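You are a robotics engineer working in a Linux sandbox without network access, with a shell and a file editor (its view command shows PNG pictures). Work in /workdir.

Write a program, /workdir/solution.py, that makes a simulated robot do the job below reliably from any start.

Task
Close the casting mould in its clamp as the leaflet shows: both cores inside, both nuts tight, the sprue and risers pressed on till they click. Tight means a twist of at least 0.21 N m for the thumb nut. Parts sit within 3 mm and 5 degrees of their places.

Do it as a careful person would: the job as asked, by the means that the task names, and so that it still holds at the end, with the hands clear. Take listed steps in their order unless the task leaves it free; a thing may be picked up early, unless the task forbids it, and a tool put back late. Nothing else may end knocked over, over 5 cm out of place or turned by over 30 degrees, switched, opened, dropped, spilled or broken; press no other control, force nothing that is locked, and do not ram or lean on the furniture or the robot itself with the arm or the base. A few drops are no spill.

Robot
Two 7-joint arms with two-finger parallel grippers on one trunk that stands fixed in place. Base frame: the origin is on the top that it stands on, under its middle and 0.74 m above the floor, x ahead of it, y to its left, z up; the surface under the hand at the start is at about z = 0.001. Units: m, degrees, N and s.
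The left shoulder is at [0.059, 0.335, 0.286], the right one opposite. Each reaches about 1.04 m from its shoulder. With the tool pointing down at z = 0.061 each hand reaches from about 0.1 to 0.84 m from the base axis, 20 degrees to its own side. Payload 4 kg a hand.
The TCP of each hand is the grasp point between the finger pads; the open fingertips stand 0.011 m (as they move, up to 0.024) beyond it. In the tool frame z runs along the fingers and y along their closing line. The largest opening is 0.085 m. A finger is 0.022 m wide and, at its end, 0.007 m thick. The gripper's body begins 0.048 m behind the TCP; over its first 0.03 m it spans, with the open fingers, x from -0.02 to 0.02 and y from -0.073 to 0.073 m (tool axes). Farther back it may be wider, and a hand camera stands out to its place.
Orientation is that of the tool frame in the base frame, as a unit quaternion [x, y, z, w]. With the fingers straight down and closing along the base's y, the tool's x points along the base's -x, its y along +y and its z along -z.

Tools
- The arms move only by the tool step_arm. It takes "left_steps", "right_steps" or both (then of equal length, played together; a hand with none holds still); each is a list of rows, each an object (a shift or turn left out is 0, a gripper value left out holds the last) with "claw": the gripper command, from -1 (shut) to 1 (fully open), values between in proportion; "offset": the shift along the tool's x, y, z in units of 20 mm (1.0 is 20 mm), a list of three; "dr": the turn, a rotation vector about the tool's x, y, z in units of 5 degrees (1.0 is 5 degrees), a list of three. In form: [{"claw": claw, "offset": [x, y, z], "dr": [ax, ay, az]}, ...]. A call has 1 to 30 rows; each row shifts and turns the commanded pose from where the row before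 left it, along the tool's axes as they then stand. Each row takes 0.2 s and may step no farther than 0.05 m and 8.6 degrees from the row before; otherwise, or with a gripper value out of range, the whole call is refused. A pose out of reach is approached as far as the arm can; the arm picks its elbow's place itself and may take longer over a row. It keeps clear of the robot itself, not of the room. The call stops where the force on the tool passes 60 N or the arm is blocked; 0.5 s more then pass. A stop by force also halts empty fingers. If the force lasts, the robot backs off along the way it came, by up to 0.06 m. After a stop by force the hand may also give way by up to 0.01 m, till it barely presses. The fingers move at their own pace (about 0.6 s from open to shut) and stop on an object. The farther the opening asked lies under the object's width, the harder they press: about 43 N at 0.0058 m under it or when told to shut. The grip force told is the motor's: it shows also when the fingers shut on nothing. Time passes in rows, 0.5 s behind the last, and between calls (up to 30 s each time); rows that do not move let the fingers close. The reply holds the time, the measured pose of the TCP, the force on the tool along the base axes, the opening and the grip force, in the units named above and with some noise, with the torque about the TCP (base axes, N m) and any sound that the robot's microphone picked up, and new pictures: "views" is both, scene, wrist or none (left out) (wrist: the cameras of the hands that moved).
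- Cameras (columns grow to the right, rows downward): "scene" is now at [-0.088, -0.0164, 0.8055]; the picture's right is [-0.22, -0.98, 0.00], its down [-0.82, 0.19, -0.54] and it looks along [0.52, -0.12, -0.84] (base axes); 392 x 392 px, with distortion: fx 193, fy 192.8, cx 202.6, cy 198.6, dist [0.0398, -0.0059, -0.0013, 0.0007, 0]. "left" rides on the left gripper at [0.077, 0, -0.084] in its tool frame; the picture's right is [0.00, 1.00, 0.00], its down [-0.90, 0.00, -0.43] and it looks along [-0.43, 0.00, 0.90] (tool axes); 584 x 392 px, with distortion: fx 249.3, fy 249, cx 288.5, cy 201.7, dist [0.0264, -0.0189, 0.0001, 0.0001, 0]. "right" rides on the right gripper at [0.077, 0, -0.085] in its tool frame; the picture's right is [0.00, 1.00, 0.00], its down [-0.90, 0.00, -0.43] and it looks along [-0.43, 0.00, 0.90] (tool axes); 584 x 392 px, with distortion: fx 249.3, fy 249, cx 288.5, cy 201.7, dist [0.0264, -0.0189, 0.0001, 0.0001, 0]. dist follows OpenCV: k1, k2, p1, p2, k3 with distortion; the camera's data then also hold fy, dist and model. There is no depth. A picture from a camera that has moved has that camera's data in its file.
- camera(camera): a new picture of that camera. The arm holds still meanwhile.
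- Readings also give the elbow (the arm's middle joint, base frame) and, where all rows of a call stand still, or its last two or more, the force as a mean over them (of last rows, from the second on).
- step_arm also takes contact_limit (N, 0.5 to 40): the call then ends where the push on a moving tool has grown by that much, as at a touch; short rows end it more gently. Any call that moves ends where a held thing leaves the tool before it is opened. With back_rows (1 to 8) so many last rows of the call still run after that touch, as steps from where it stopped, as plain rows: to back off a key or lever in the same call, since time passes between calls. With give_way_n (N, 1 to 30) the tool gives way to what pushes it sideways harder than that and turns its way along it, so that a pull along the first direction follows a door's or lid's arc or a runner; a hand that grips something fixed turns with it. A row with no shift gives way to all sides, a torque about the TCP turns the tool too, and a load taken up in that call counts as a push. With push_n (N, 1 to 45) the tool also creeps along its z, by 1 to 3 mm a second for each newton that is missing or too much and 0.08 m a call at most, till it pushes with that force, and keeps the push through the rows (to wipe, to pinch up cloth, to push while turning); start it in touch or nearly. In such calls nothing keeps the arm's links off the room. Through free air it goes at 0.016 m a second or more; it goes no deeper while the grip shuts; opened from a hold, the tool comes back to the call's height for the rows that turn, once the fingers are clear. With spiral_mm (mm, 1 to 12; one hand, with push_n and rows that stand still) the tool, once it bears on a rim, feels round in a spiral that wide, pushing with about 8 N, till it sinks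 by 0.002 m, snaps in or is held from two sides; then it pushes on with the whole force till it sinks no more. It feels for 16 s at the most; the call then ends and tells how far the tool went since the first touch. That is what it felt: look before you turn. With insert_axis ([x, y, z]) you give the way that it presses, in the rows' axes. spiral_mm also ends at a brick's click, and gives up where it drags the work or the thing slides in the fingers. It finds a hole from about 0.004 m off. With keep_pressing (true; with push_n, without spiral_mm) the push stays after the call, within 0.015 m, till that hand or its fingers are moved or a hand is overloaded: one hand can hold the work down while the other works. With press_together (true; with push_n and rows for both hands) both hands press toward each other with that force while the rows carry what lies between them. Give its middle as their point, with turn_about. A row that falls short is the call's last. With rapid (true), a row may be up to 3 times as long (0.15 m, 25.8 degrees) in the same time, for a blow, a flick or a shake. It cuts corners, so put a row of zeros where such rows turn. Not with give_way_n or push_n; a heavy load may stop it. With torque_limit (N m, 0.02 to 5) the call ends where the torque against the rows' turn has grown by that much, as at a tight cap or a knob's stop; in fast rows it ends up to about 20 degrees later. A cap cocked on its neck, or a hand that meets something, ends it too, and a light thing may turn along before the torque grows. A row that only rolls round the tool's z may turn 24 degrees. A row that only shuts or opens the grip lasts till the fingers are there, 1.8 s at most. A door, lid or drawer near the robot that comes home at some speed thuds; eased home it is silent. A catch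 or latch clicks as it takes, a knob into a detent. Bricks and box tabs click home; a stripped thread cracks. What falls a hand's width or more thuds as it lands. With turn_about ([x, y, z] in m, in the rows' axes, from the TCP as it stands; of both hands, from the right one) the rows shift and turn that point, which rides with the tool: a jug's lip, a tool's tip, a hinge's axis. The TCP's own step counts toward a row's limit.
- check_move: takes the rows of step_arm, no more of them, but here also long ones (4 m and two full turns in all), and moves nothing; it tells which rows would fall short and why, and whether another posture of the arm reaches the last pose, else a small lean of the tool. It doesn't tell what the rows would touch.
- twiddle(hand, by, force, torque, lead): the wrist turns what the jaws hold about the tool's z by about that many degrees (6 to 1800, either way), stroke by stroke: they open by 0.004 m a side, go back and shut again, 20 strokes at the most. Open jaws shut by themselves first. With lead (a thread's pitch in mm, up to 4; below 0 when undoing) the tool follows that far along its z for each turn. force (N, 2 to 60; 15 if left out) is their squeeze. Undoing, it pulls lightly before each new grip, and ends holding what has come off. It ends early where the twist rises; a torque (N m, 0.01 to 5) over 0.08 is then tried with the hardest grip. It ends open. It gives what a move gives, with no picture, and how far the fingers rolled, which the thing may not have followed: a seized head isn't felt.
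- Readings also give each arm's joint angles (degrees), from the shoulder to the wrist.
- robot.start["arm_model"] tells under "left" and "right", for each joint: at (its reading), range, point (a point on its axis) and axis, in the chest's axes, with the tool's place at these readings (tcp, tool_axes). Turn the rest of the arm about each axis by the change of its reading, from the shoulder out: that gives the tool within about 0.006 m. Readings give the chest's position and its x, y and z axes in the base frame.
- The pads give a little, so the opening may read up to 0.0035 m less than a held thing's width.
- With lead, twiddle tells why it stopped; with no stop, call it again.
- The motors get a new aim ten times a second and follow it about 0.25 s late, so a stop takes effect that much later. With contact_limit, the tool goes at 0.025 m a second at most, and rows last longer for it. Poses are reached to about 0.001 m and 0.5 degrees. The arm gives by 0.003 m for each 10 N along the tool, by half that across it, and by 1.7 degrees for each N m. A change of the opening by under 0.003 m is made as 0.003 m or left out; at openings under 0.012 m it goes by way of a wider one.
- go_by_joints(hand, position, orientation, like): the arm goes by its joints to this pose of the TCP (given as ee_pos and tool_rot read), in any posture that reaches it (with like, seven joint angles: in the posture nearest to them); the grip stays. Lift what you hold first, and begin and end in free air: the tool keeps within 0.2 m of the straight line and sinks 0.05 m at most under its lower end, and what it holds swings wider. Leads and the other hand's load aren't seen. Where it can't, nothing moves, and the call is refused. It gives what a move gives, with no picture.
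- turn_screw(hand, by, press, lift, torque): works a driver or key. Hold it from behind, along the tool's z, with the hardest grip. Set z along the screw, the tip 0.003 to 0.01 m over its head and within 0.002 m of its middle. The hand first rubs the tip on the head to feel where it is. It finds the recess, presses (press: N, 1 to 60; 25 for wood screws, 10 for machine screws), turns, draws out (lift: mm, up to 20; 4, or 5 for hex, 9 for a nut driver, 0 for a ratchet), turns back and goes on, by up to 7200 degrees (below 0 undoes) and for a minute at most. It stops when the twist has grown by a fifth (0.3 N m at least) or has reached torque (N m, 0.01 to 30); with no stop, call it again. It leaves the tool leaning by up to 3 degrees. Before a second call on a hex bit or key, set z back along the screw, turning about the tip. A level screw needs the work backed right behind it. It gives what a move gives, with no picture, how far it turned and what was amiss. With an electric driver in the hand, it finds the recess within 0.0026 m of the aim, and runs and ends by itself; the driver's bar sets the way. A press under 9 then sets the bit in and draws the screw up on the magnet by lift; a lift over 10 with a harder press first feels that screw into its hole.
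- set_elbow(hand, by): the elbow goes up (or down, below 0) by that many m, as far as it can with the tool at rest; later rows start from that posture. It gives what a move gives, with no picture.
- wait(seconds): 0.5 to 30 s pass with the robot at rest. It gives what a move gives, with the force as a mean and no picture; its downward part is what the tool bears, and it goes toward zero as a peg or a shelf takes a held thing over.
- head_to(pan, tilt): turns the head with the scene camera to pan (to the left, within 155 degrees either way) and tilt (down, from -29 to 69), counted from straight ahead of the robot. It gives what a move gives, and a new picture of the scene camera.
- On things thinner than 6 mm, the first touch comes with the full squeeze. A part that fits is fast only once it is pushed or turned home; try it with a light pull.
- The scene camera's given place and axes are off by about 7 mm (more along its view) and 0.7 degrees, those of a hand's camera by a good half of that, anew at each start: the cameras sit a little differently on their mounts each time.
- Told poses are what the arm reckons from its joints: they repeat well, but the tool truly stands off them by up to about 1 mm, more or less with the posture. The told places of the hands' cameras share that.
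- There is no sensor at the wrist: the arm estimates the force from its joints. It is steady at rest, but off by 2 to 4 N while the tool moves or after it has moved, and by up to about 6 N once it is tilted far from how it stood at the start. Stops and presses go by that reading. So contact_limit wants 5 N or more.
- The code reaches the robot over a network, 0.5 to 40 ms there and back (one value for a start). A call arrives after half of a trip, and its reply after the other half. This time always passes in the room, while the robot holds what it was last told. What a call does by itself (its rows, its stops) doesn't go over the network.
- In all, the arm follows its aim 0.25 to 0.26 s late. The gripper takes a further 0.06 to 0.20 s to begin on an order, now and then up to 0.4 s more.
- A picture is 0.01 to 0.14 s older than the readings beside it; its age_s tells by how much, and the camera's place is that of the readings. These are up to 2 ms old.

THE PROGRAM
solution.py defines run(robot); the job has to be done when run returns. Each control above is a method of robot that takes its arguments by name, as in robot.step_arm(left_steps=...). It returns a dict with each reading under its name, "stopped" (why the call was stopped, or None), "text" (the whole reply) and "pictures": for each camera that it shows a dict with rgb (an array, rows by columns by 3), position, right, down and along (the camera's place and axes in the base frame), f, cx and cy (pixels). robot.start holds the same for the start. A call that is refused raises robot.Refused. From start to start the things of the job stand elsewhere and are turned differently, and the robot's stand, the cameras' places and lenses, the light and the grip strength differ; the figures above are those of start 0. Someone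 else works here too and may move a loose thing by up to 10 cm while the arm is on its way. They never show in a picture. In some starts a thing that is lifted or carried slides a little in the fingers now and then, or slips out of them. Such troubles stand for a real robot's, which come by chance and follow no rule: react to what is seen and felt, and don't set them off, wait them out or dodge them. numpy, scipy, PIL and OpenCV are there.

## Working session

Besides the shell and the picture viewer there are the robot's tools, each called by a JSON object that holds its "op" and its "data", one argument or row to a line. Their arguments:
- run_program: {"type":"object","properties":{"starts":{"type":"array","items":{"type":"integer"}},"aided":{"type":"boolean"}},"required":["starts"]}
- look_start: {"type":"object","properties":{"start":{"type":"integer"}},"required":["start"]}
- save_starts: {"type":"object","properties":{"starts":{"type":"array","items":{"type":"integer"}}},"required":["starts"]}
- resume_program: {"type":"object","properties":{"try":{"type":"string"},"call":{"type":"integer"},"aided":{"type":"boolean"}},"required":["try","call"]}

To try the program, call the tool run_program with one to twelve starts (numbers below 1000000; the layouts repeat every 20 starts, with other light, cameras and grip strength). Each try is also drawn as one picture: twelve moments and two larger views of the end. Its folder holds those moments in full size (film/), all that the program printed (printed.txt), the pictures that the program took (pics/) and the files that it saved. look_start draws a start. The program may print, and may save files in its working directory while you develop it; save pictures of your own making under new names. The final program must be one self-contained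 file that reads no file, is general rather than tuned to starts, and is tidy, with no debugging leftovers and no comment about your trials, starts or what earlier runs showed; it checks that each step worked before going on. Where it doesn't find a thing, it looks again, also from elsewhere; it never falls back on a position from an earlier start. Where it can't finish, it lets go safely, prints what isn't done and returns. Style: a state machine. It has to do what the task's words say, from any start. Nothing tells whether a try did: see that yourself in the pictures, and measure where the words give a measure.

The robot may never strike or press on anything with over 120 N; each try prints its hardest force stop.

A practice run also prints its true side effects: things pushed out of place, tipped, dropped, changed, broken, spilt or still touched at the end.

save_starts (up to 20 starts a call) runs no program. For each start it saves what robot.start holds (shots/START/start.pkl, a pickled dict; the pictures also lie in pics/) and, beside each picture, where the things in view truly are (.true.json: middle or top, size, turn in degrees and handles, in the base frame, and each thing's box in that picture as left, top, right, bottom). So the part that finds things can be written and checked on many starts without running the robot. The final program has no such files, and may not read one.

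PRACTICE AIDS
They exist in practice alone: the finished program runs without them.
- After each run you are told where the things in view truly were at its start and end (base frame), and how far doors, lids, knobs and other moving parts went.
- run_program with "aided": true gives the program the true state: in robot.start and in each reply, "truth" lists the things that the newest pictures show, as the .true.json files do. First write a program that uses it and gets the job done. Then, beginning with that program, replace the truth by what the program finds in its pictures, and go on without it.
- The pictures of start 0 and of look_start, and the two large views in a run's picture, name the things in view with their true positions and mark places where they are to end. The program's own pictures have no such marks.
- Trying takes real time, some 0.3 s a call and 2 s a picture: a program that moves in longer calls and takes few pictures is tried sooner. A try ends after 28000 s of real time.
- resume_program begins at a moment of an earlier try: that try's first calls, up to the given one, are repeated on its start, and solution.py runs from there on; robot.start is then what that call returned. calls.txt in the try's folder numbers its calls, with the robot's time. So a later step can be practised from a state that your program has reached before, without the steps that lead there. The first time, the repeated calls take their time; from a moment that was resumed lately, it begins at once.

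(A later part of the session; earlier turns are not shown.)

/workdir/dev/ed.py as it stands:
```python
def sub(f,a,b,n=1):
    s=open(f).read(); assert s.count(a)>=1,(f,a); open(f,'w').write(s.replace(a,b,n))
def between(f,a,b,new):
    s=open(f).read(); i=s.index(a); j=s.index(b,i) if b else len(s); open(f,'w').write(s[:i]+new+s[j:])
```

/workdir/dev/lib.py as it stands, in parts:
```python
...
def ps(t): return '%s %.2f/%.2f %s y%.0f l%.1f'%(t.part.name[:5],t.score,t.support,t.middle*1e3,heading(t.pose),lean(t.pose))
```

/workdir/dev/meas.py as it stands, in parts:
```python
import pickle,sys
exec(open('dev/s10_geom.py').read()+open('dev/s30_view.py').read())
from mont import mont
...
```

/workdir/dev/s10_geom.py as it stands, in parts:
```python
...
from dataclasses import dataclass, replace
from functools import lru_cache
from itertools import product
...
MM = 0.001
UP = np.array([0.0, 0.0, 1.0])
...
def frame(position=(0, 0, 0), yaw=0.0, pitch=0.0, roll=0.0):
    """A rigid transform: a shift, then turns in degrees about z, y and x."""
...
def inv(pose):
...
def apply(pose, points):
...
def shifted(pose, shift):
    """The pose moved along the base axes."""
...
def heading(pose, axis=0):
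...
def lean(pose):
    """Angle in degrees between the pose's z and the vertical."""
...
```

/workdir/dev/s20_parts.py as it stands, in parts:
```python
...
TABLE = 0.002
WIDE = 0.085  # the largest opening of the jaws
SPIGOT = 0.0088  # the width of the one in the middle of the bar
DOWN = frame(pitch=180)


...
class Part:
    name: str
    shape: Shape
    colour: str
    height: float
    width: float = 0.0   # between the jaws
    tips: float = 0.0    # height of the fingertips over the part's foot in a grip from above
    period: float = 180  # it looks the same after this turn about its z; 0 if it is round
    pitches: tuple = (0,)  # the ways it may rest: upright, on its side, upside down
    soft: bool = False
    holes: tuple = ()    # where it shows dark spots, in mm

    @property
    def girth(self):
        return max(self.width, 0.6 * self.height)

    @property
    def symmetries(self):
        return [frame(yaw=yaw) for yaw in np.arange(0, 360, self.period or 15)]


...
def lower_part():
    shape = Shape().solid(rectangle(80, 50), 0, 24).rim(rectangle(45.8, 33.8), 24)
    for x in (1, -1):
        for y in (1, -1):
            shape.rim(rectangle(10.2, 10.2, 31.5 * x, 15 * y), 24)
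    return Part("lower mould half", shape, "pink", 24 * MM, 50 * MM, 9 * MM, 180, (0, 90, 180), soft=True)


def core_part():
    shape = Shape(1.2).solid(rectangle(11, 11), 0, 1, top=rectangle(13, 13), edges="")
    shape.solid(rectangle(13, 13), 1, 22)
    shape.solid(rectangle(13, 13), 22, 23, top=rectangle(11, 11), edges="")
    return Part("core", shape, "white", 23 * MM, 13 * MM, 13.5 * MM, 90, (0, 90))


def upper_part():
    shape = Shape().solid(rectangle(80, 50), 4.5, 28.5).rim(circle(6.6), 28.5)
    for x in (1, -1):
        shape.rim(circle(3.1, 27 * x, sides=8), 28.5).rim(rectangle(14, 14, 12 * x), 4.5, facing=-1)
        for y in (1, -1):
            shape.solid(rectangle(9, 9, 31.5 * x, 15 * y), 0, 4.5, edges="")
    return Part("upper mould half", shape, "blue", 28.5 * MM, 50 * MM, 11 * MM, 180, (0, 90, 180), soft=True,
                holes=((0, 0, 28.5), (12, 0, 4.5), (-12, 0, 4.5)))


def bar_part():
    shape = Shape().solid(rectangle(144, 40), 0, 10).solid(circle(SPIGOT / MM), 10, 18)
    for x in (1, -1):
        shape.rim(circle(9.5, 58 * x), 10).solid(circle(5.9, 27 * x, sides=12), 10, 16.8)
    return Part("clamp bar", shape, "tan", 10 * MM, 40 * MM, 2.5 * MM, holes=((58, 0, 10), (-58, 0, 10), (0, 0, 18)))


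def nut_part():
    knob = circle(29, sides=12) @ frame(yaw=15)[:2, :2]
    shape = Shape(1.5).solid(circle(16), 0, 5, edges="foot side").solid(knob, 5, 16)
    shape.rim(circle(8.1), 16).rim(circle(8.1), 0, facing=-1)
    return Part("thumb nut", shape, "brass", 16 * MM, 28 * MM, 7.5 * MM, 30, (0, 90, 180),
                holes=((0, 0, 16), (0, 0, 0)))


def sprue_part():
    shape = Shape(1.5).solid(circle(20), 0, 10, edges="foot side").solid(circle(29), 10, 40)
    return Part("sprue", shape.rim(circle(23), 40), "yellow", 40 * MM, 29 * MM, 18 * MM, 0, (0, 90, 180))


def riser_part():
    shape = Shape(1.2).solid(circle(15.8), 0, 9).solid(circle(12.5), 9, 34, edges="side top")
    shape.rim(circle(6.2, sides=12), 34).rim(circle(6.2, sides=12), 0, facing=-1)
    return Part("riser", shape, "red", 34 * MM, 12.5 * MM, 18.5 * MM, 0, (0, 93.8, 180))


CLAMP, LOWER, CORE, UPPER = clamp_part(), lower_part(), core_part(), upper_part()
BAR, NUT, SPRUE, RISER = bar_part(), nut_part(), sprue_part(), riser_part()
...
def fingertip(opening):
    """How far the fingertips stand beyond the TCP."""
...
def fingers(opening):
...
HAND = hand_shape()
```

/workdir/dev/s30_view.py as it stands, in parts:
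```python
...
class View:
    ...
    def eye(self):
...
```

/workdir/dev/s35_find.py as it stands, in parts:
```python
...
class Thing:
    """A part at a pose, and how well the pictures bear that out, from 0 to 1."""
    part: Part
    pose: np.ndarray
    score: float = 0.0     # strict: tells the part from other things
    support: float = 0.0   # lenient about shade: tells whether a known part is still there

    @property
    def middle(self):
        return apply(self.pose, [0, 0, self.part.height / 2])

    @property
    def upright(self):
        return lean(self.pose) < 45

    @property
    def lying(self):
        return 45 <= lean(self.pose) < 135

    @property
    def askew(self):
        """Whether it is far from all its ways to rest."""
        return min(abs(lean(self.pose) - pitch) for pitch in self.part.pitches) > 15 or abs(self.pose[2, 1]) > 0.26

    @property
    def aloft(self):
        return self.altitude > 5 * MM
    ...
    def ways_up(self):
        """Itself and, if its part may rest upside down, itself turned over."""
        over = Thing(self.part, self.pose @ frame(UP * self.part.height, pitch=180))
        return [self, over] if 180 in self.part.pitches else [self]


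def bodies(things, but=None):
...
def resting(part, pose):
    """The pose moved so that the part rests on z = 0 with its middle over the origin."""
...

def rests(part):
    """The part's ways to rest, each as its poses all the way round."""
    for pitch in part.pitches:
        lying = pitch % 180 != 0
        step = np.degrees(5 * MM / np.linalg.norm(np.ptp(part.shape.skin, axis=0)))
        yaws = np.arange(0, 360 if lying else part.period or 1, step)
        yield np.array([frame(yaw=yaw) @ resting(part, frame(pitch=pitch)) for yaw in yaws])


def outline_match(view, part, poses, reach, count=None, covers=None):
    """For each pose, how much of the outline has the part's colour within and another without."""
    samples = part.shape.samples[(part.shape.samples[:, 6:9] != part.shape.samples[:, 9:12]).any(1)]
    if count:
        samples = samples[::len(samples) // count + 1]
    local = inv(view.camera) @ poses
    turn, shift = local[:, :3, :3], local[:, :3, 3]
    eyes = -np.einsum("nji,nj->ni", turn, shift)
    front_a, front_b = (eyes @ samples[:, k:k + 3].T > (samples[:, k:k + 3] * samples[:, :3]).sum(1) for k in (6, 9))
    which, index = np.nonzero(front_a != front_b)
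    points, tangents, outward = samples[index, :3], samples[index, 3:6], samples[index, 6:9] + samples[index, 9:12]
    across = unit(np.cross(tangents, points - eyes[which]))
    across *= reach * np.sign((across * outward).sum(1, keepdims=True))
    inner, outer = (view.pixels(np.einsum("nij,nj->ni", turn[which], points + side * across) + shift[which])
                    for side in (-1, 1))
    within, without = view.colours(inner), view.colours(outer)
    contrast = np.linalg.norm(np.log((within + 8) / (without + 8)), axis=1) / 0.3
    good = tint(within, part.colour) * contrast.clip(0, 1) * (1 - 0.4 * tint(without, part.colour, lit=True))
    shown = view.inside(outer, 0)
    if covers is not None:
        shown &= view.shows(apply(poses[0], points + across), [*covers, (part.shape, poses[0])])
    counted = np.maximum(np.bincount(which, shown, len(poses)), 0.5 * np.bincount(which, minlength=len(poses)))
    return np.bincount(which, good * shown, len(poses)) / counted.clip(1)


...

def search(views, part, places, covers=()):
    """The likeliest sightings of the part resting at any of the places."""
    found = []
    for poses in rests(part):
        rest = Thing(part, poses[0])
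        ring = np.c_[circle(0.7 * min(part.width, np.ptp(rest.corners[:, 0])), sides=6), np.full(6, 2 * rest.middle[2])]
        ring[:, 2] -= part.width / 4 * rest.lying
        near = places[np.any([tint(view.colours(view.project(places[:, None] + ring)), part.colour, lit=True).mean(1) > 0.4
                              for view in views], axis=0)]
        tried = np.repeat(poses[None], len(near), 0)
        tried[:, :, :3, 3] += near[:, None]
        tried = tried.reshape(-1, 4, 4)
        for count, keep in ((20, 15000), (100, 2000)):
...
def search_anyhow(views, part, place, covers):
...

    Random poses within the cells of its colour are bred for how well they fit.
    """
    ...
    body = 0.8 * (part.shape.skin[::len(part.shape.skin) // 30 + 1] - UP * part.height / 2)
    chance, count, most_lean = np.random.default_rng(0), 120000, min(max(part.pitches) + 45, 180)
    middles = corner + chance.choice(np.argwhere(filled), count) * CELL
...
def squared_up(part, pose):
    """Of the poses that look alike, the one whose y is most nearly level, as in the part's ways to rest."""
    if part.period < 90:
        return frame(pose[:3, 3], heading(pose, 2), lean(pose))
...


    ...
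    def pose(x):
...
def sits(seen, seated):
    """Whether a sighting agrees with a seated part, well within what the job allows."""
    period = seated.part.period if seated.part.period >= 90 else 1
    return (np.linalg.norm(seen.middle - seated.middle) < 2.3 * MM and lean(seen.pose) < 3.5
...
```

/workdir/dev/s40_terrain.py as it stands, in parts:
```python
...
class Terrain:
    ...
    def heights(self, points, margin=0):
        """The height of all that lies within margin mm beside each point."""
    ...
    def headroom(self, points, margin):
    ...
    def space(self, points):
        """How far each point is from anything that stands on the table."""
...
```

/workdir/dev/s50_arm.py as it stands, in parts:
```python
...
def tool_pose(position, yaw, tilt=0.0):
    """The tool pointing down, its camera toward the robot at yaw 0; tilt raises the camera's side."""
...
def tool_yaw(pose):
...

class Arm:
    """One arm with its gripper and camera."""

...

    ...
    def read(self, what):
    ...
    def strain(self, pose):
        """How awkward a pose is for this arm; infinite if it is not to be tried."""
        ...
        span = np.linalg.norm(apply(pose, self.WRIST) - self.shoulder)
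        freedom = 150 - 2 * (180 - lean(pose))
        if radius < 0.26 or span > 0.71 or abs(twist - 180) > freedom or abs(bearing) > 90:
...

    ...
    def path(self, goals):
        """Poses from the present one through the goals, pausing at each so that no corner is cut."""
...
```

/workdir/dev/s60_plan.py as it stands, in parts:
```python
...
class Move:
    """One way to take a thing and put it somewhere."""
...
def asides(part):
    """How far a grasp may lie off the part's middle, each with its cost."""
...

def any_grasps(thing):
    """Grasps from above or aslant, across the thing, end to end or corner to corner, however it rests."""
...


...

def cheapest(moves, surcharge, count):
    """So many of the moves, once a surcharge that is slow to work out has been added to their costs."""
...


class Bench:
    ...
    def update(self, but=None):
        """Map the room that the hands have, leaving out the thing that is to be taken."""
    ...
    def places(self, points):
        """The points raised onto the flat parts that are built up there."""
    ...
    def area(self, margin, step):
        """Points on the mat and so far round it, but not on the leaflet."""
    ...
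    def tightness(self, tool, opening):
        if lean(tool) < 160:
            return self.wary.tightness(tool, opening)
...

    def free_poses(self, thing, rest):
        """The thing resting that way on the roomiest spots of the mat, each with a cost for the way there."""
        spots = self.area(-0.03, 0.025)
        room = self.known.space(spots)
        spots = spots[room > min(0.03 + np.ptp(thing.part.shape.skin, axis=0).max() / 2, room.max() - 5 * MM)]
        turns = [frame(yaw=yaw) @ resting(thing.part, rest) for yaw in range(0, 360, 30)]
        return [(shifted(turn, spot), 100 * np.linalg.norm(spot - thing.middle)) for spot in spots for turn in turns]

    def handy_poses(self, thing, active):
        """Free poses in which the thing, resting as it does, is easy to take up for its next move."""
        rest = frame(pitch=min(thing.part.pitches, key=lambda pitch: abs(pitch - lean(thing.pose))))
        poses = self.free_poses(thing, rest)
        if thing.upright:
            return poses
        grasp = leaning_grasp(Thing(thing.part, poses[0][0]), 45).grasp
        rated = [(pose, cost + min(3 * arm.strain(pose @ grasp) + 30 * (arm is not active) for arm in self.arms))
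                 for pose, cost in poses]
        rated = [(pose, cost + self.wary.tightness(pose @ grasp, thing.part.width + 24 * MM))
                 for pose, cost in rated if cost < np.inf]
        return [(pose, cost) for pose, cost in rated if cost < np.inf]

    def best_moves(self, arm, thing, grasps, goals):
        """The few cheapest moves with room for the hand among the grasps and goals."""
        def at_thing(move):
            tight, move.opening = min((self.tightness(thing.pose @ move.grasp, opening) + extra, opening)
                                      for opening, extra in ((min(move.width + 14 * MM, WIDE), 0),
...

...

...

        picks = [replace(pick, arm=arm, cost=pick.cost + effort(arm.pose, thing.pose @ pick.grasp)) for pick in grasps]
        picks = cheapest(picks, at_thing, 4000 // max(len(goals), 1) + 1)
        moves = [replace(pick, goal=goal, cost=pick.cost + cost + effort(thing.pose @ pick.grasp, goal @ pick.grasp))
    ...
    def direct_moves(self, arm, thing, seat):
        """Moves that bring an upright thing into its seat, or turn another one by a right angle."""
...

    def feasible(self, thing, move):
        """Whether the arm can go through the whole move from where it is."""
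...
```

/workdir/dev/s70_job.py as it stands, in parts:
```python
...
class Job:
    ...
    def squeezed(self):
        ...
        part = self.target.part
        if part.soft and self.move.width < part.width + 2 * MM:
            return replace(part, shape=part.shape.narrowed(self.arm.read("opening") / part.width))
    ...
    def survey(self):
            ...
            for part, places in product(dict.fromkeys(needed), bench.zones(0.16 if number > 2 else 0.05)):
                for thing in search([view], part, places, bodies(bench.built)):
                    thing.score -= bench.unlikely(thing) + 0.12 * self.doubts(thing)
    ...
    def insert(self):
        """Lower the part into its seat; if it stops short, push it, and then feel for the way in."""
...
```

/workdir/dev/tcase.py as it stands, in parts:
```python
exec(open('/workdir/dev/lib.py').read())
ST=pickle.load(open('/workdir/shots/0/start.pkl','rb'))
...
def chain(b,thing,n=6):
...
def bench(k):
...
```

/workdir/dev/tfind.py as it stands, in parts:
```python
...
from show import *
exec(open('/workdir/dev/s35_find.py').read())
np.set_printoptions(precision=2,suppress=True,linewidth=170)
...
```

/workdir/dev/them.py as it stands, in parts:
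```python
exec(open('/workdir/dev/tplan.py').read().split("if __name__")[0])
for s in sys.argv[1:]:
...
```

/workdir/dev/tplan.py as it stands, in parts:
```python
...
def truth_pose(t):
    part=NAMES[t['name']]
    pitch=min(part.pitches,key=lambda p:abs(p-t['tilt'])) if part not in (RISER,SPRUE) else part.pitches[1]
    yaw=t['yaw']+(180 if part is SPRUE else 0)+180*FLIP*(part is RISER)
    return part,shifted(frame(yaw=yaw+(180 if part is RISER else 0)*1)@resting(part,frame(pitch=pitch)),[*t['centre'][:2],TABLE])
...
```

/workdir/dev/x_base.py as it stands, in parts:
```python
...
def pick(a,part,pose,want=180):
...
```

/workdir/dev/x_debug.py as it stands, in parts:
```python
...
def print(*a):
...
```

```bash
cd /workdir/dev; cat > /tmp/e.py <<'EOF'
import sys; sys.path.insert(0,'/workdir/dev')
from ed import *
f='s20_parts.py'
sub(f,"DOWN = frame(pitch=180)\n","UPRIGHT, DOWN = np.eye(4), frame(pitch=180)\nTIPPED, EDGEWISE = frame(pitch=90), frame(roll=90)  # with its x down, with its y up\n")
sub(f,"    pitches: tuple = (0,)  # the ways it may rest: upright, on its side, upside down\n","    rests: tuple = (UPRIGHT,)  # the ways it may lie on the table\n")
sub(f,'''    @property
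    def symmetries(self):''','''    @cached_property
    def symmetries(self):''')
sub(f,'''"pink", 24 * MM, 50 * MM, 9 * MM, 180, (0, 90, 180), soft=True)''','''"pink", 24 * MM, 50 * MM, 9 * MM, 180,
                (UPRIGHT, TIPPED, EDGEWISE, DOWN), soft=True)''')
sub(f,"90, (0, 90))","90, (UPRIGHT, TIPPED))")
sub(f,'''11 * MM, 180, (0, 90, 180), soft=True,
                holes=''','''11 * MM, 180,
                (UPRIGHT, TIPPED, EDGEWISE, DOWN), soft=True, holes=''')
sub(f,'''2.5 * MM, holes=((58, 0, 10), (-58, 0, 10), (0, 0, 18)))''','''2.5 * MM, 180, (UPRIGHT, TIPPED, frame(roll=153)),
                holes=((58, 0, 10), (-58, 0, 10), (0, 0, 18), (58, 0, 0), (-58, 0, 0)))''')
sub(f,"30, (0, 90, 180),","30, (UPRIGHT, TIPPED, DOWN),")
sub(f,'''"yellow", 40 * MM, 29 * MM, 18 * MM, 0, (0, 90, 180))''','''"yellow", 40 * MM, 29 * MM, 18 * MM, 0, (UPRIGHT, TIPPED, DOWN))''')
sub(f,"0, (0, 93.8, 180))","0, (UPRIGHT, frame(pitch=93.8), DOWN))")
sub('s10_geom.py',"from functools import lru_cache","from functools import cached_property, lru_cache")

f='s35_find.py'
between(f,'''    @property
    def askew''','''    @property
    def aloft''','''    @property
    def rests(self):
        """Its part's ways to rest, the nearest first, each with the angle by which the thing is off it."""
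        ways = [max((rest @ turn for turn in self.part.symmetries), key=lambda way: way[2, :3] @ self.pose[2, :3])
                for rest in self.part.rests]
        return sorted(((way, lean(self.pose @ inv(way))) for way in ways), key=lambda pair: pair[1])

    @property
    def askew(self):
        return self.rests[0][1] > 15

''')
sub(f,'''        """Itself and, if its part may rest upside down, itself turned over."""
        over = Thing(self.part, self.pose @ frame(UP * self.part.height, pitch=180))
        return [self, over] if 180 in self.part.pitches else [self]''','''        """Itself and, unless both its ends look alike, itself turned over."""
        over = Thing(self.part, self.pose @ frame(UP * self.part.height, pitch=180))
        return [self] if self.part is CORE else [self, over]''')
between(f,"def rests(part):","def outline_match",'''def all_round(part, rest):
    """The part's poses when it rests that way, at every yaw that looks different."""
    step = np.degrees(5 * MM / np.linalg.norm(np.ptp(part.shape.skin, axis=0)))
    yaws = np.arange(0, 360 if 0 < round(lean(rest)) < 180 else part.period or 1, step)
    return np.array([frame(yaw=yaw) for yaw in yaws]) @ resting(part, rest)


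''')
sub(f,'''def search(views, part, places, covers=()):
    """The likeliest sightings of the part resting at any of the places."""
    found = []
    for poses in rests(part):
''','''def search(views, part, places, covers=(), upset=True):
    """The likeliest sightings of the part resting at any of the places; unless upset, upright only."""
    found = []
    for poses in (all_round(part, rest) for rest in part.rests[:None if upset else 1]):
''')
sub(f,"120000, min(max(part.pitches) + 45, 180)","120000, 135 if part is CORE else 180")
sub(f,'''    """Of the poses that look alike, the one whose y is most nearly level, as in the part's ways to rest."""''','''    """Of the poses that look alike, the one whose x points down the most."""''')

f='s60_plan.py'
between(f,"def any_grasps","def cheapest",'''def pinch(thing, tips, cost):
    """The grasp with the fingertips at that pose, centred across the thing; None if it would not hold."""
    x, y, z = apply(inv(tips) @ thing.pose, thing.part.shape.skin).T
    within = (np.abs(x) < 11 * MM) & (z < 2 * MM)
    deep = within & (z < -4 * MM)
    if not deep.any() or np.ptp(y[deep]) < 0.8 * min(thing.part.width, np.ptp(y)) or np.ptp(y[within]) > 0.081:
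        return None
    width = np.ptp(y[within])
    tool = tips @ frame([0, y[within].min() + width / 2, -fingertip(width)])
    return Move(inv(thing.pose) @ tool, width, cost + 25 * (width > thing.part.width + 2 * MM))


def closing_lines(thing):
    """The yaws and rolls of the lines along which the jaws may close on the thing, with their costs."""
    part, yaw = thing.part, heading(thing.pose, 2) if thing.lying else tool_yaw(thing.pose)
    turns = np.arange(0, 360, 15 if thing.lying else 90 if part.period >= 90 else 30)
    lines = [(yaw + turn, 0, 50 * (thing.lying and turn % 90 != 0)) for turn in turns]
    if thing.lying and not part.period:
        lines += [(yaw + turn, roll, 60) for turn in (0, 180) for roll in (15, -15)]
    if part.period >= 90:
        for x, y, z in np.vstack([thing.pose[:3, :3].T, -thing.pose[:3, :3].T]):
            if 0.03 < abs(z) < 0.65:
                lines.append((np.degrees(np.arctan2(-x, y)), np.degrees(np.arcsin(z)), 0))
    return lines


def any_grasps(thing):
    """Grasps from above or aslant, across the thing, end to end or corner to corner, however it rests."""
    part, skin, grasps = thing.part, apply(thing.pose, thing.part.shape.skin), []
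    waist, low, high = apply(thing.pose, UP * 0.63 * part.height), skin[:, 2].min(), skin[:, 2].max()
    for (yaw, roll, cost), tilt in product(closing_lines(thing), (0, 20, -20, 35, -35)):
        turn = frame(yaw=yaw, roll=roll) @ frame(pitch=tilt) @ DOWN
        sunk = np.abs(turn[2, :2]) @ [11 * MM, min(part.width, np.ptp(skin @ turn[:3, 1])) / 2 + 8 * MM]
        ends = [(10 * MM, 80), (-10 * MM, 80)] if thing.lying and abs(turn[:3, 1] @ thing.pose[:3, 2]) < 0.1 else []
        for higher, (aside, extra) in product((0, 5 * MM, 10 * MM), asides(part) + ends):
            tips = shifted(turn, [*waist[:2], max(low + 1.8 * MM + sunk, high - 20 * MM) + higher]) @ frame([aside, 0, 0])
            grasp = pinch(thing, tips, cost + extra + 180 - lean(tips) + 4 * higher / MM)
            if grasp and (cost != 50 or opposed(apply(inv(tips), skin), grasp.width)):
                grasps.append(grasp)
    return grasps


def opposed(points, width):
    """Whether the outermost points, in the tool frame, face each other between the pads."""
    first, last = points[points[:, 1].argmin(), 0], points[points[:, 1].argmax(), 0]
    return max(abs(first), abs(last)) < 9 * MM and abs(first - last) < 0.27 * width


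def spigot_grasps(thing):
    """Grasps of the bar by its middle spigot, for when there is no room beside it."""
    top = UP * (BAR.height + 1.5 * MM + fingertip(SPIGOT))
    return [Move(tool_pose(top, turn), SPIGOT, 150) for turn in range(0, 360, 90) if thing.part is BAR and thing.upright]


def turning_grasps(thing):
    """Grasps that lean toward the end that is to come up, each with the way the thing rests after a right angle."""
    grasps, middle = [], frame([*thing.middle[:2], 0])
    for yaw in [heading(thing.pose, 2)] if thing.lying else heading(thing.pose) + np.arange(0, 360, 30 if thing.part.period < 90 else 90):
        rest, off = Thing(thing.part, frame(yaw=yaw, pitch=-90) @ frame(yaw=-yaw) @ thing.pose).rests[0]
        level = middle @ frame(yaw=yaw)
        points = apply(inv(level), thing.corners)
        low, size = points.min(0), np.ptp(points, axis=0)
        for tilt in (45, 35, 55) if off < 15 else ():
            after, before = 2.2 * MM + 11 * MM * np.sin(np.radians([90 - tilt, tilt]))
            tips = low + [max(0.55 * size[0], after + MM), size[1] / 2, max(size[2] / 2 - 5 * MM, before)]
            grasps.append((pinch(thing, level @ tool_pose(tips, 0, tilt), 2 * abs(tilt - 45)), rest))
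    return [(grasp, rest) for grasp, rest in grasps if grasp]


''')
EOF
python3 /tmp/e.py; grep -n "pitches\|leaning_grasp" s*.py
```

```text
s60_plan.py:226:        rest = frame(pitch=min(thing.part.pitches, key=lambda pitch: abs(pitch - lean(thing.pose))))
s60_plan.py:230:        grasp = leaning_grasp(Thing(thing.part, poses[0][0]), 45).grasp
s60_plan.py:267:        goals, moves = self.free_poses(thing, frame(pitch=0 if thing.lying else part.pitches[1])), []
s60_plan.py:270:            found = self.best_moves(arm, same, [leaning_grasp(same, tilt) for tilt in (45, 35, 55)], goals)
```

```bash
cd /workdir/dev; cat > /tmp/e.py <<'EOF'
import sys; sys.path.insert(0,'/workdir/dev')
from ed import *
f='s60_plan.py'
between(f,"def pinch","def spigot_grasps",'''def opposed(x, y):
    """Whether the outermost of these points along the closing line face each other between the pads."""
    first, last = (x[(out > out.max() - 0.3 * MM) & (np.abs(x) < 9 * MM)] for out in (y, -y))
    return (np.abs(first[:, None] - last) < 0.27 * np.ptp(y)).any()


def pinch(thing, tips, cost):
    """The grasp with the fingertips at that pose, but centred across the thing; None if it would not hold."""
    part, held = thing.part, inv(tips) @ thing.pose
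    x, y, z = apply(held, part.shape.skin).T
    within = (np.abs(x) < 11 * MM) & (z < 2 * MM)
    deep = within & (z < -4 * MM)
    if not deep.any() or np.ptp(y[deep]) < 0.8 * min(part.width, np.ptp(y)) or np.ptp(y[within]) > 0.081:
        return None
    width, line = np.ptp(y[within]), np.abs(held[1, :3])
    across = line[:2].max() if part.boxy else np.hypot(*line[:2])
    skew = np.degrees(np.arccos(min(1, max(across, line[2]))))
    if skew > 10 and not opposed(x, y):
        return None
    tool = tips @ frame([0, y[within].min() + width / 2, -fingertip(width)])
    return Move(inv(thing.pose) @ tool, width, cost + min(5 * skew, 50) + 25 * (abs(width - part.width) > 2 * MM))


def closing_lines(thing):
    """The yaws and rolls of the lines along which the jaws may close on the thing."""
    yaw = heading(thing.pose, 2) if thing.lying else tool_yaw(thing.pose)
    lines = [(yaw + turn, 0) for turn in range(0, 360, 15 if thing.lying else 90 if thing.part.boxy else 30)]
    if thing.part.boxy:
        axes = np.vstack([thing.pose[:3, :3].T, -thing.pose[:3, :3].T])
        lines += [np.degrees([np.arctan2(-x, y), np.arcsin(z)]) for x, y, z in axes if 0.03 < abs(z) < 0.65]
    elif thing.lying:
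        lines += [(yaw + turn, roll) for turn in (0, 180) for roll in (15, -15)]
    return lines


def any_grasps(thing):
    """Grasps from above or aslant, across the thing, end to end or corner to corner, however it rests."""
    part, skin, grasps = thing.part, apply(thing.pose, thing.part.shape.skin), []
    waist, low, high = apply(thing.pose, UP * 0.63 * part.height), skin[:, 2].min(), skin[:, 2].max()
    for (yaw, roll), tilt in product(closing_lines(thing), (0, 20, -20, 35, -35)):
        turn = frame(yaw=yaw, roll=roll) @ frame(pitch=tilt) @ DOWN
        sunk = np.abs(turn[2, :2]) @ [11 * MM, min(part.width, np.ptp(skin @ turn[:3, 1])) / 2 + 8 * MM]
        middle = shifted(turn, [*waist[:2], max(low + 1.8 * MM + sunk, high - 20 * MM)])
        lengthwise = thing.lying and abs(turn[:3, 1] @ thing.pose[:3, 2]) < 0.1
        for higher, (aside, cost) in product((0, 5, 10), asides(part) + [(10 * MM, 80), (-10 * MM, 80)] * lengthwise):
            tips = shifted(middle, UP * higher * MM) @ frame([aside, 0, 0])
            grasps.append(pinch(thing, tips, cost + 4 * higher + slant(tips) + abs(roll) * (not part.boxy) * 2))
    return [grasp for grasp in grasps if grasp]


''')
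between(f,"def turning_grasps","def cheapest",'''def turning_grasps(thing, yaw):
    """Grasps that lean toward the yaw, for bringing that end of the thing up by a right angle."""
    level, grasps = frame([*thing.middle[:2], 0], yaw), []
    points = apply(inv(level), thing.corners)
    low, size = points.min(0), np.ptp(points, axis=0)
    for tilt in (45, 35, 55):
        before, after = 2.2 * MM + 11 * MM * np.sin(np.radians([tilt, 90 - tilt]))
        tips = low + [max(0.55 * size[0], after + MM), size[1] / 2, max(size[2] / 2 - 5 * MM, before)]
        grasps.append(pinch(thing, level @ tool_pose(tips, 0, tilt), 2 * abs(tilt - 45)))
    return [grasp for grasp in grasps if grasp]


def quarter_turns(thing):
    """The ways to turn a thing a right angle nearer to upright: each as its grasps and how it then rests."""
    yaws = heading(thing.pose) + np.arange(0, 360, 90 if thing.part.boxy else 30)
    for yaw in [heading(thing.pose, 2)] if thing.lying else yaws:
        rest, off = Thing(thing.part, frame(pitch=-90) @ frame(yaw=-yaw) @ thing.pose).rests[0]
        grasps = turning_grasps(thing, yaw) if off < 20 else []
        if grasps:
            yield grasps, rest


''')
between(f,"    def free_poses","    def best_moves",'''    def free_poses(self, thing, rest, leeway=0.0):
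        """The thing resting that way on the roomiest spots of the mat, each with a cost.

        Spots that lack up to the leeway are included at a higher cost.
        """
        spots, skin, poses = self.area(-0.03, 0.025), thing.part.shape.skin, []
        room = self.known.space(spots)
        lack = (min(0.03 + np.ptp(skin, axis=0).max() / 2, room.max() - 5 * MM) - room).clip(0)
        costs = 100 * np.linalg.norm(spots - thing.middle, axis=1) + 20 * (lack > 0) + 3 * lack / MM
        for yaw in range(0, 360, 30):
            turn = frame(yaw=yaw) @ resting(thing.part, rest)
            poses += [(shifted(turn, spot), cost) for spot, cost in zip(spots[lack <= leeway], costs[lack <= leeway])
                      if self.wary.heights(apply(turn, skin) + spot, 8).max() < TABLE + MM]
        return poses

    def handy_poses(self, thing, rest, active):
        """Free poses in which the thing, resting that way, is easy to take up for its next move."""
        poses = self.free_poses(thing, rest, 0.02 * (thing.part is BAR))
        if not poses or Thing(thing.part, rest).upright:
            return poses
        move = min((grasps[0] for grasps, _ in quarter_turns(Thing(thing.part, poses[0][0]))), key=lambda move: move.cost)
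        rated = [(pose, cost + min(3 * arm.strain(pose @ move.grasp) + 30 * (arm is not active) for arm in self.arms))
                 for pose, cost in poses]
        rated = [(pose, cost + self.wary.tightness(pose @ move.grasp, min(move.width + 24 * MM, WIDE)))
                 for pose, cost in rated if cost < np.inf]
        return [(pose, cost) for pose, cost in rated if cost < np.inf]

''')
between(f,"        goals, moves = self.free_poses(thing, frame(pitch=0","    def feasible",'''        return [move for grasps, rest in quarter_turns(thing)
                for move in self.best_moves(arm, thing, grasps, self.free_poses(thing, rest, 0.02))]

    def handier_moves(self, arm, thing, grasps):
        """Moves that lay the thing down elsewhere, resting in a way that is near to how it lies."""
        moves = []
        for rest in [rest for number, (rest, off) in enumerate(thing.rests) if off < 65 or number == 0]:
            costed = [replace(pick, cost=pick.cost + 100 + slant(rest @ pick.grasp)) for pick in grasps]
            moves += self.best_moves(arm, thing, costed, self.handy_poses(thing, rest, arm))
        return moves

    def plan(self, thing, seat, active):
        """Yield moves for the thing, best first; after the easy direct ones, also moves to a handier place."""
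        def ranked(moves):
            return sorted(moves, key=lambda move: move.cost + 30 * (move.arm is not active)
                          + thing.askew * lean(move.goal))

        self.update(but=thing)
        moves = [] if seat is None else [move for arm in self.arms for move in self.direct_moves(arm, thing, seat)]
        yield from ranked(move for move in moves if move.cost <= 100)
        grasps = any_grasps(thing) + spigot_grasps(thing)
        yield from ranked([move for move in moves if move.cost > 100]
                          + [move for arm in self.arms for move in self.handier_moves(arm, thing, grasps)])

''')
sub(f,"if lean(tool) < 160:","if slant(tool) > 20:")
sub('s20_parts.py','''    @cached_property
    def symmetries''','''    @property
    def boxy(self):
        return self.period >= 90

    @cached_property
    def symmetries''')
sub('s35_find.py',"if part.period < 90:","if not part.boxy:")
sub('s35_find.py',"seated.part.period if seated.part.period >= 90 else 1","seated.part.period if seated.part.boxy else 1")
f='s50_arm.py'
sub(f,'''class Arm:''','''def slant(tool):
    """How far the tool is from pointing straight down."""
    return 180 - lean(tool)


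class Arm:''')
sub(f,"2 * (180 - lean(pose))","2 * slant(pose)")
f='s70_job.py'
sub(f,"if part.soft and self.move.width < part.width + 2 * MM:","if part.soft and abs(self.move.width - part.width) < 2 * MM:")
sub(f,"for thing in search([view], part, places, bodies(bench.built)):","for thing in search([view], part, places, bodies(bench.built), part.period < 180 or self.troubles):")
EOF
python3 /tmp/e.py; cat > /tmp/c3.py <<'EOF'
exec(open('/workdir/dev/tcase.py').read())
for k in C:
    b,t=bench(k); t0=time.time(); print(k,chain(b,t),'%.1f'%(time.time()-t0))
b,t=bench('028_start60cl')
for xy,yaw in (((.27,-.12),30),((.42,.12),100),((.2,.1),0)):
    t.pose=shifted(frame(yaw=yaw)@resting(BAR,BAR.rests[2]),[*xy,TABLE]); t0=time.time(); print(chain(b,t),'%.1f'%(time.time()-t0))
EOF
python3 /tmp/c3.py
```

```text
Traceback (most recent call last):
  File "/tmp/c3.py", line 3, in <module>
    b,t=bench(k); t0=time.time(); print(k,chain(b,t),'%.1f'%(time.time()-t0))
                                          ~~~~~^^^^^
  File "<string>", line 24, in chain
  File "<string>", line 1320, in plan
  File "<string>", line 1093, in any_grasps
TypeError: can't multiply sequence by non-int of type 'numpy.bool'
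```

```bash
cd /workdir/dev; python3 - <<'EOF'
from ed import *
f='s60_plan.py'
sub(f,'''        lengthwise = thing.lying and abs(turn[:3, 1] @ thing.pose[:3, 2]) < 0.1
        for higher, (aside, cost) in product((0, 5, 10), asides(part) + [(10 * MM, 80), (-10 * MM, 80)] * lengthwise):''','''        ends = [(10 * MM, 80), (-10 * MM, 80)] if thing.lying and abs(turn[:3, 1] @ thing.pose[:3, 2]) < 0.1 else []
        for higher, (aside, cost) in product((0, 5, 10), asides(part) + ends):''')
EOF
python3 /tmp/c3.py
```

```text
028_start57lo  | r w80 c245 t0>0 l180 | r w50 c111 t45>45 l90 | r w50 c211 t0>0 l90 | r w50 c94 t45>45 l0 | r w50 c54 t0>0 SEAT 2.6
028_start58lo  | r w80 c245 t6>60 l0 | l w50 c22 t0>0 SEAT 1.4
028_start62lo  NONE 0.6
028_start60cl  | r w9 c298 t0>0 l0 | r w40 c32 t0>0 SEAT 0.4
028_start60up  | r w50 c164 t0>0 l90 | r w50 c44 t45>45 l0 | r w50 c44 t0>0 SEAT 1.2
 | r w40 c344 t0>0 l153 | r w40 c121 t45>45 l90 | r w40 c199 t0>0 l90 | r w40 c53 t45>45 l0 | r w40 c47 t0>0 SEAT 2.0
 | r w40 c161 t35>55 l90 | r w40 c192 t0>0 l90 | r w40 c53 t45>45 l0 | r w40 c47 t0>0 SEAT 1.6
 | r w40 c290 t0>0 l153 | r w40 c104 t45>45 l90 | r w40 c207 t0>0 l90 | r w40 c53 t45>45 l0 | r w40 c47 t0>0 SEAT 2.0
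```

```bash
cd /workdir/dev; cat > /tmp/c4.py <<'EOF'
exec(open('/workdir/dev/tcase.py').read())
b,t=bench('028_start62lo'); b.loose.append(t); b.update(but=t)
print([(round(lean(r)),round(o)) for r,o in t.rests], np.round(closing_lines(t)[-4:]))
G=any_grasps(t); print(len(G))
from collections import Counter
R=[]
for g in G:
    tool=t.pose@g.grasp; op=min(g.width+.007,WIDE)
    h,p=apply(tool,HAND.skin),apply(tool,fingers(op).skin)
    R.append((round(g.width*1e3),round(slant(tool)),round(b.known.headroom(h,4)*1e3),round(b.known.headroom(p,1)*1e3,1),round(min(999,min(a.strain(tool) for a in b.arms))),round(g.cost),[round(slant(r@g.grasp)) for r,o in t.rests[:2]],(p[(p[:,2]-b.known.heights(p,1)).argmin()]*1e3).round()))
for r in sorted(R,key=lambda r:-r[3])[:25]: print(r)
for x in b.loose: print(ps(x))
EOF
python3 /tmp/c4.py
```

```text
[(90, 39), (180, 51), (90, 89), (0, 129)] [[ 483.    0.]
 [ 498.    0.]
 [  63.  -39.]
 [-117.   39.]]
304
(80, 35, 50, 48.2, 5, 125, [74, 16], array([260., -17.,  50.]))
(80, 35, 50, 48.2, 999, 125, [74, 16], array([264., -10.,  50.]))
(80, 20, 83, 47.3, 6, 110, [59, 31], array([218., -99.,  49.]))
(80, 20, 98, 47.3, 999, 110, [59, 31], array([263., -10.,  49.]))
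(69, 0, 109, 46.0, 11, 115, [39, 51], array([193., -77.,  48.]))
(69, 0, 109, 46.0, 16, 115, [39, 51], array([205., -95.,  48.]))
(68, 0, 58, 45.8, 9, 115, [39, 51], array([252., -10.,  48.]))
(68, 0, 109, 45.8, 20, 115, [39, 51], array([230.,  -4.,  48.]))
(80, 0, 105, 45.7, 16, 90, [39, 51], array([258., -16.,  48.]))
(80, 0, 105, 45.7, 9, 150, [39, 51], array([282., -28.,  48.]))
(80, 0, 105, 45.7, 14, 150, [39, 51], array([264., -19.,  48.]))
(80, 0, 105, 45.7, 18, 90, [39, 51], array([242.,   1.,  48.]))
(80, 0, 105, 45.7, 16, 150, [39, 51], array([247.,  -2.,  48.]))
(80, 0, 105, 45.7, 12, 150, [39, 51], array([265., -11.,  48.]))
(80, 0, 105, 45.6, 11, 70, [39, 51], array([273., -23.,  48.]))
(80, 0, 105, 45.6, 14, 70, [39, 51], array([256.,  -7.,  48.]))
(80, 20, 92, 45.2, 35, 170, [19, 71], array([261., -17.,  47.]))
(80, 20, 83, 45.2, 6, 170, [59, 31], array([ 223., -102.,   47.]))
(80, 20, 96, 45.2, 999, 170, [59, 31], array([268., -12.,  47.]))
(80, 20, 92, 45.2, 41, 170, [19, 71], array([265., -11.,  47.]))
(80, 35, 54, 45.1, 4, 115, [74, 16], array([252., -12.,  47.]))
(80, 35, 54, 45.1, 999, 115, [74, 16], array([255.,  -6.,  47.]))
(80, 35, -27, 44.7, 62, 185, [4, 86], array([261., -17.,  47.]))
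(80, 35, 38, 44.7, 5, 185, [74, 16], array([265., -19.,  47.]))
(80, 35, 38, 44.7, 999, 185, [74, 16], array([268., -12.,  47.]))
core 0.00/0.00 [389.78   4.44  13.5 ] y30 l0.0
thumb 0.00/0.00 [ 455.69 -154.79   10.11] y13 l0.0
upper 0.00/0.00 [374.17 160.8   16.63] y101 l0.1
thumb 0.00/0.00 [ 367.74 -171.25   10.14] y27 l0.0
riser 0.00/0.00 [440.4  -63.78   9.39] y-178 l93.8
clamp 0.00/0.00 [ 221.99 -176.37    7.06] y159 l0.1
sprue 0.00/0.00 [225.98 -31.03  16.55] y-117 l90.0
riser 0.00/0.00 [279.06 -84.28   9.35] y104 l93.8
core 0.00/0.00 [260.05 137.79  13.21] y20 l0.0
lower 0.00/0.00 [245.9  -57.55  28.14] y63 l129.3
```

```bash
cd /workdir/dev; cat > /tmp/c4.py <<'EOF'
exec(open('/workdir/dev/tcase.py').read())
b,t=bench('028_start62lo'); b.loose.append(t); b.update(but=t)
for r,o in t.rests[:2]:
    f=b.free_poses(t,r); print(len(f),{tuple(Thing(LOWER,p).middle[:2].round(3)) for p,c in f},len(b.handy_poses(t,r,b.arms[1])),len(b.free_poses(t,r,.02)))
spots=b.area(-.03,.025); print(np.sort(b.known.space(spots))[-30:]*1e3)
EOF
python3 /tmp/c4.py
```

```text
24 {(np.float64(0.228), np.float64(0.063)), (np.float64(0.203), np.float64(0.064))} 0 152
24 {(np.float64(0.228), np.float64(0.063)), (np.float64(0.203), np.float64(0.064))} 0 120
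[40.   40.   40.   40.   40.   40.   40.   41.35 41.59 41.74 42.17 43.74 43.97 44.54 44.76 49.39 49.56 50.   50.33 50.76 50.97 51.   51.13 53.   53.33 54.73 66.36 67.39 71.51 75.77]
```

```bash
cd /workdir/dev; python3 - <<'EOF'
from ed import *
f='s60_plan.py'
between(f,"    def free_poses","    def best_moves",'''    def free_poses(self, thing, rest):
        """The thing resting that way on bare spots of the mat; those that are far or cramped cost more."""
        spots, skin, poses = self.area(-0.03, 0.025), thing.part.shape.skin, []
        room = self.known.space(spots)
        lack = (min(0.03 + np.ptp(skin, axis=0).max() / 2, room.max() - 5 * MM) - room).clip(0) / MM
        costs = 100 * np.linalg.norm(spots - thing.middle, axis=1) + 20 * (lack > 0) + 3 * lack
        for yaw in range(0, 360, 30):
            turn = frame(yaw=yaw) @ resting(thing.part, rest)
            poses += [(shifted(turn, spot), cost) for spot, cost in zip(spots[lack < 25], costs[lack < 25])
                      if self.wary.heights(apply(turn, skin) + spot, 8).max() < TABLE + MM]
        return poses

    def handy_poses(self, thing, rest, active):
        """The best free poses for taking the thing up again, resting that way, for its next move."""
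        poses = self.free_poses(thing, rest)
        if poses and not Thing(thing.part, rest).upright:
            move = min((grasps[0] for grasps, _ in quarter_turns(Thing(thing.part, poses[0][0]))),
                       key=lambda move: move.cost)
            poses = [(pose, cost + min(3 * arm.strain(pose @ move.grasp) + 30 * (arm is not active) for arm in self.arms))
                     for pose, cost in poses]
            poses = [(pose, cost + self.wary.tightness(pose @ move.grasp, min(move.width + 24 * MM, WIDE)))
                     for pose, cost in poses if cost < np.inf]
        return sorted((pair for pair in poses if pair[1] < np.inf), key=lambda pair: pair[1])[:360]

''')
sub(f,"self.free_poses(thing, rest, 0.02)","self.free_poses(thing, rest)")
sub(f,"cost + 4 * higher + slant(tips) + abs(roll) * (not part.boxy) * 2","cost + 4 * higher + awkward(tips) + 2 * abs(roll) * (not part.boxy)")
sub(f,"100 + slant(rest @ pick.grasp)","100 + awkward(rest @ pick.grasp)")
sub(f,"def opposed",'''def awkward(tool):
    """A cost for how far the tool leans."""
    return slant(tool) / 2 + slant(tool) ** 2 / 40


def opposed''')
sub(f,"4000 // max(len(goals), 1) + 1","6000 // max(len(goals), 1) + 1")
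EOF
python3 /tmp/c3.py
python3 - <<'EOF'
import sys; sys.path.insert(0,'/workdir/dev')
from ed import *
f='/workdir/dev/tplan.py'
sub(f,"""    pitch=min(part.pitches,key=lambda p:abs(p-t['tilt'])) if part not in (RISER,SPRUE) else part.pitches[1]
""","""    pitch=min([lean(r) for r in part.rests],key=lambda p:abs(p-t['tilt'])) if part not in (RISER,SPRUE) else lean(part.rests[1])
""") if 'part.rests' not in open(f).read() else None
EOF
nproc; ls ../shots | tr '\n' ' '
```

```text
028_start57lo  | r w80 c245 t0>0 l180 | r w50 c111 t45>45 l90 | r w50 c211 t0>0 l90 | r w50 c94 t45>45 l0 | r w50 c54 t0>0 SEAT 3.2
028_start58lo  | r w80 c274 t21>40 l0 | r w50 c40 t0>0 SEAT 1.7
028_start62lo  | r w80 c403 t20>19 l90 | r w80 c104 t55>35 l0 | r w50 c46 t0>0 SEAT 1.5
028_start60cl  | r w9 c298 t0>0 l0 | r w40 c32 t0>0 SEAT 0.4
028_start60up  | r w50 c164 t0>0 l90 | r w50 c44 t45>45 l0 | r w50 c44 t0>0 SEAT 1.5
 | r w40 c344 t0>0 l153 | r w40 c121 t45>45 l90 | r w40 c199 t0>0 l90 | r w40 c53 t45>45 l0 | r w40 c47 t0>0 SEAT 2.3
 | r w40 c161 t35>55 l90 | r w40 c192 t0>0 l90 | r w40 c53 t45>45 l0 | r w40 c47 t0>0 SEAT 1.8
 | r w40 c290 t0>0 l153 | r w40 c104 t45>45 l90 | r w40 c207 t0>0 l90 | r w40 c53 t45>45 l0 | r w40 c47 t0>0 SEAT 2.1
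2
0 1 10 11 12 13 14 15 16 17 18 19 2 3 4 5 6 7 8 9 
```

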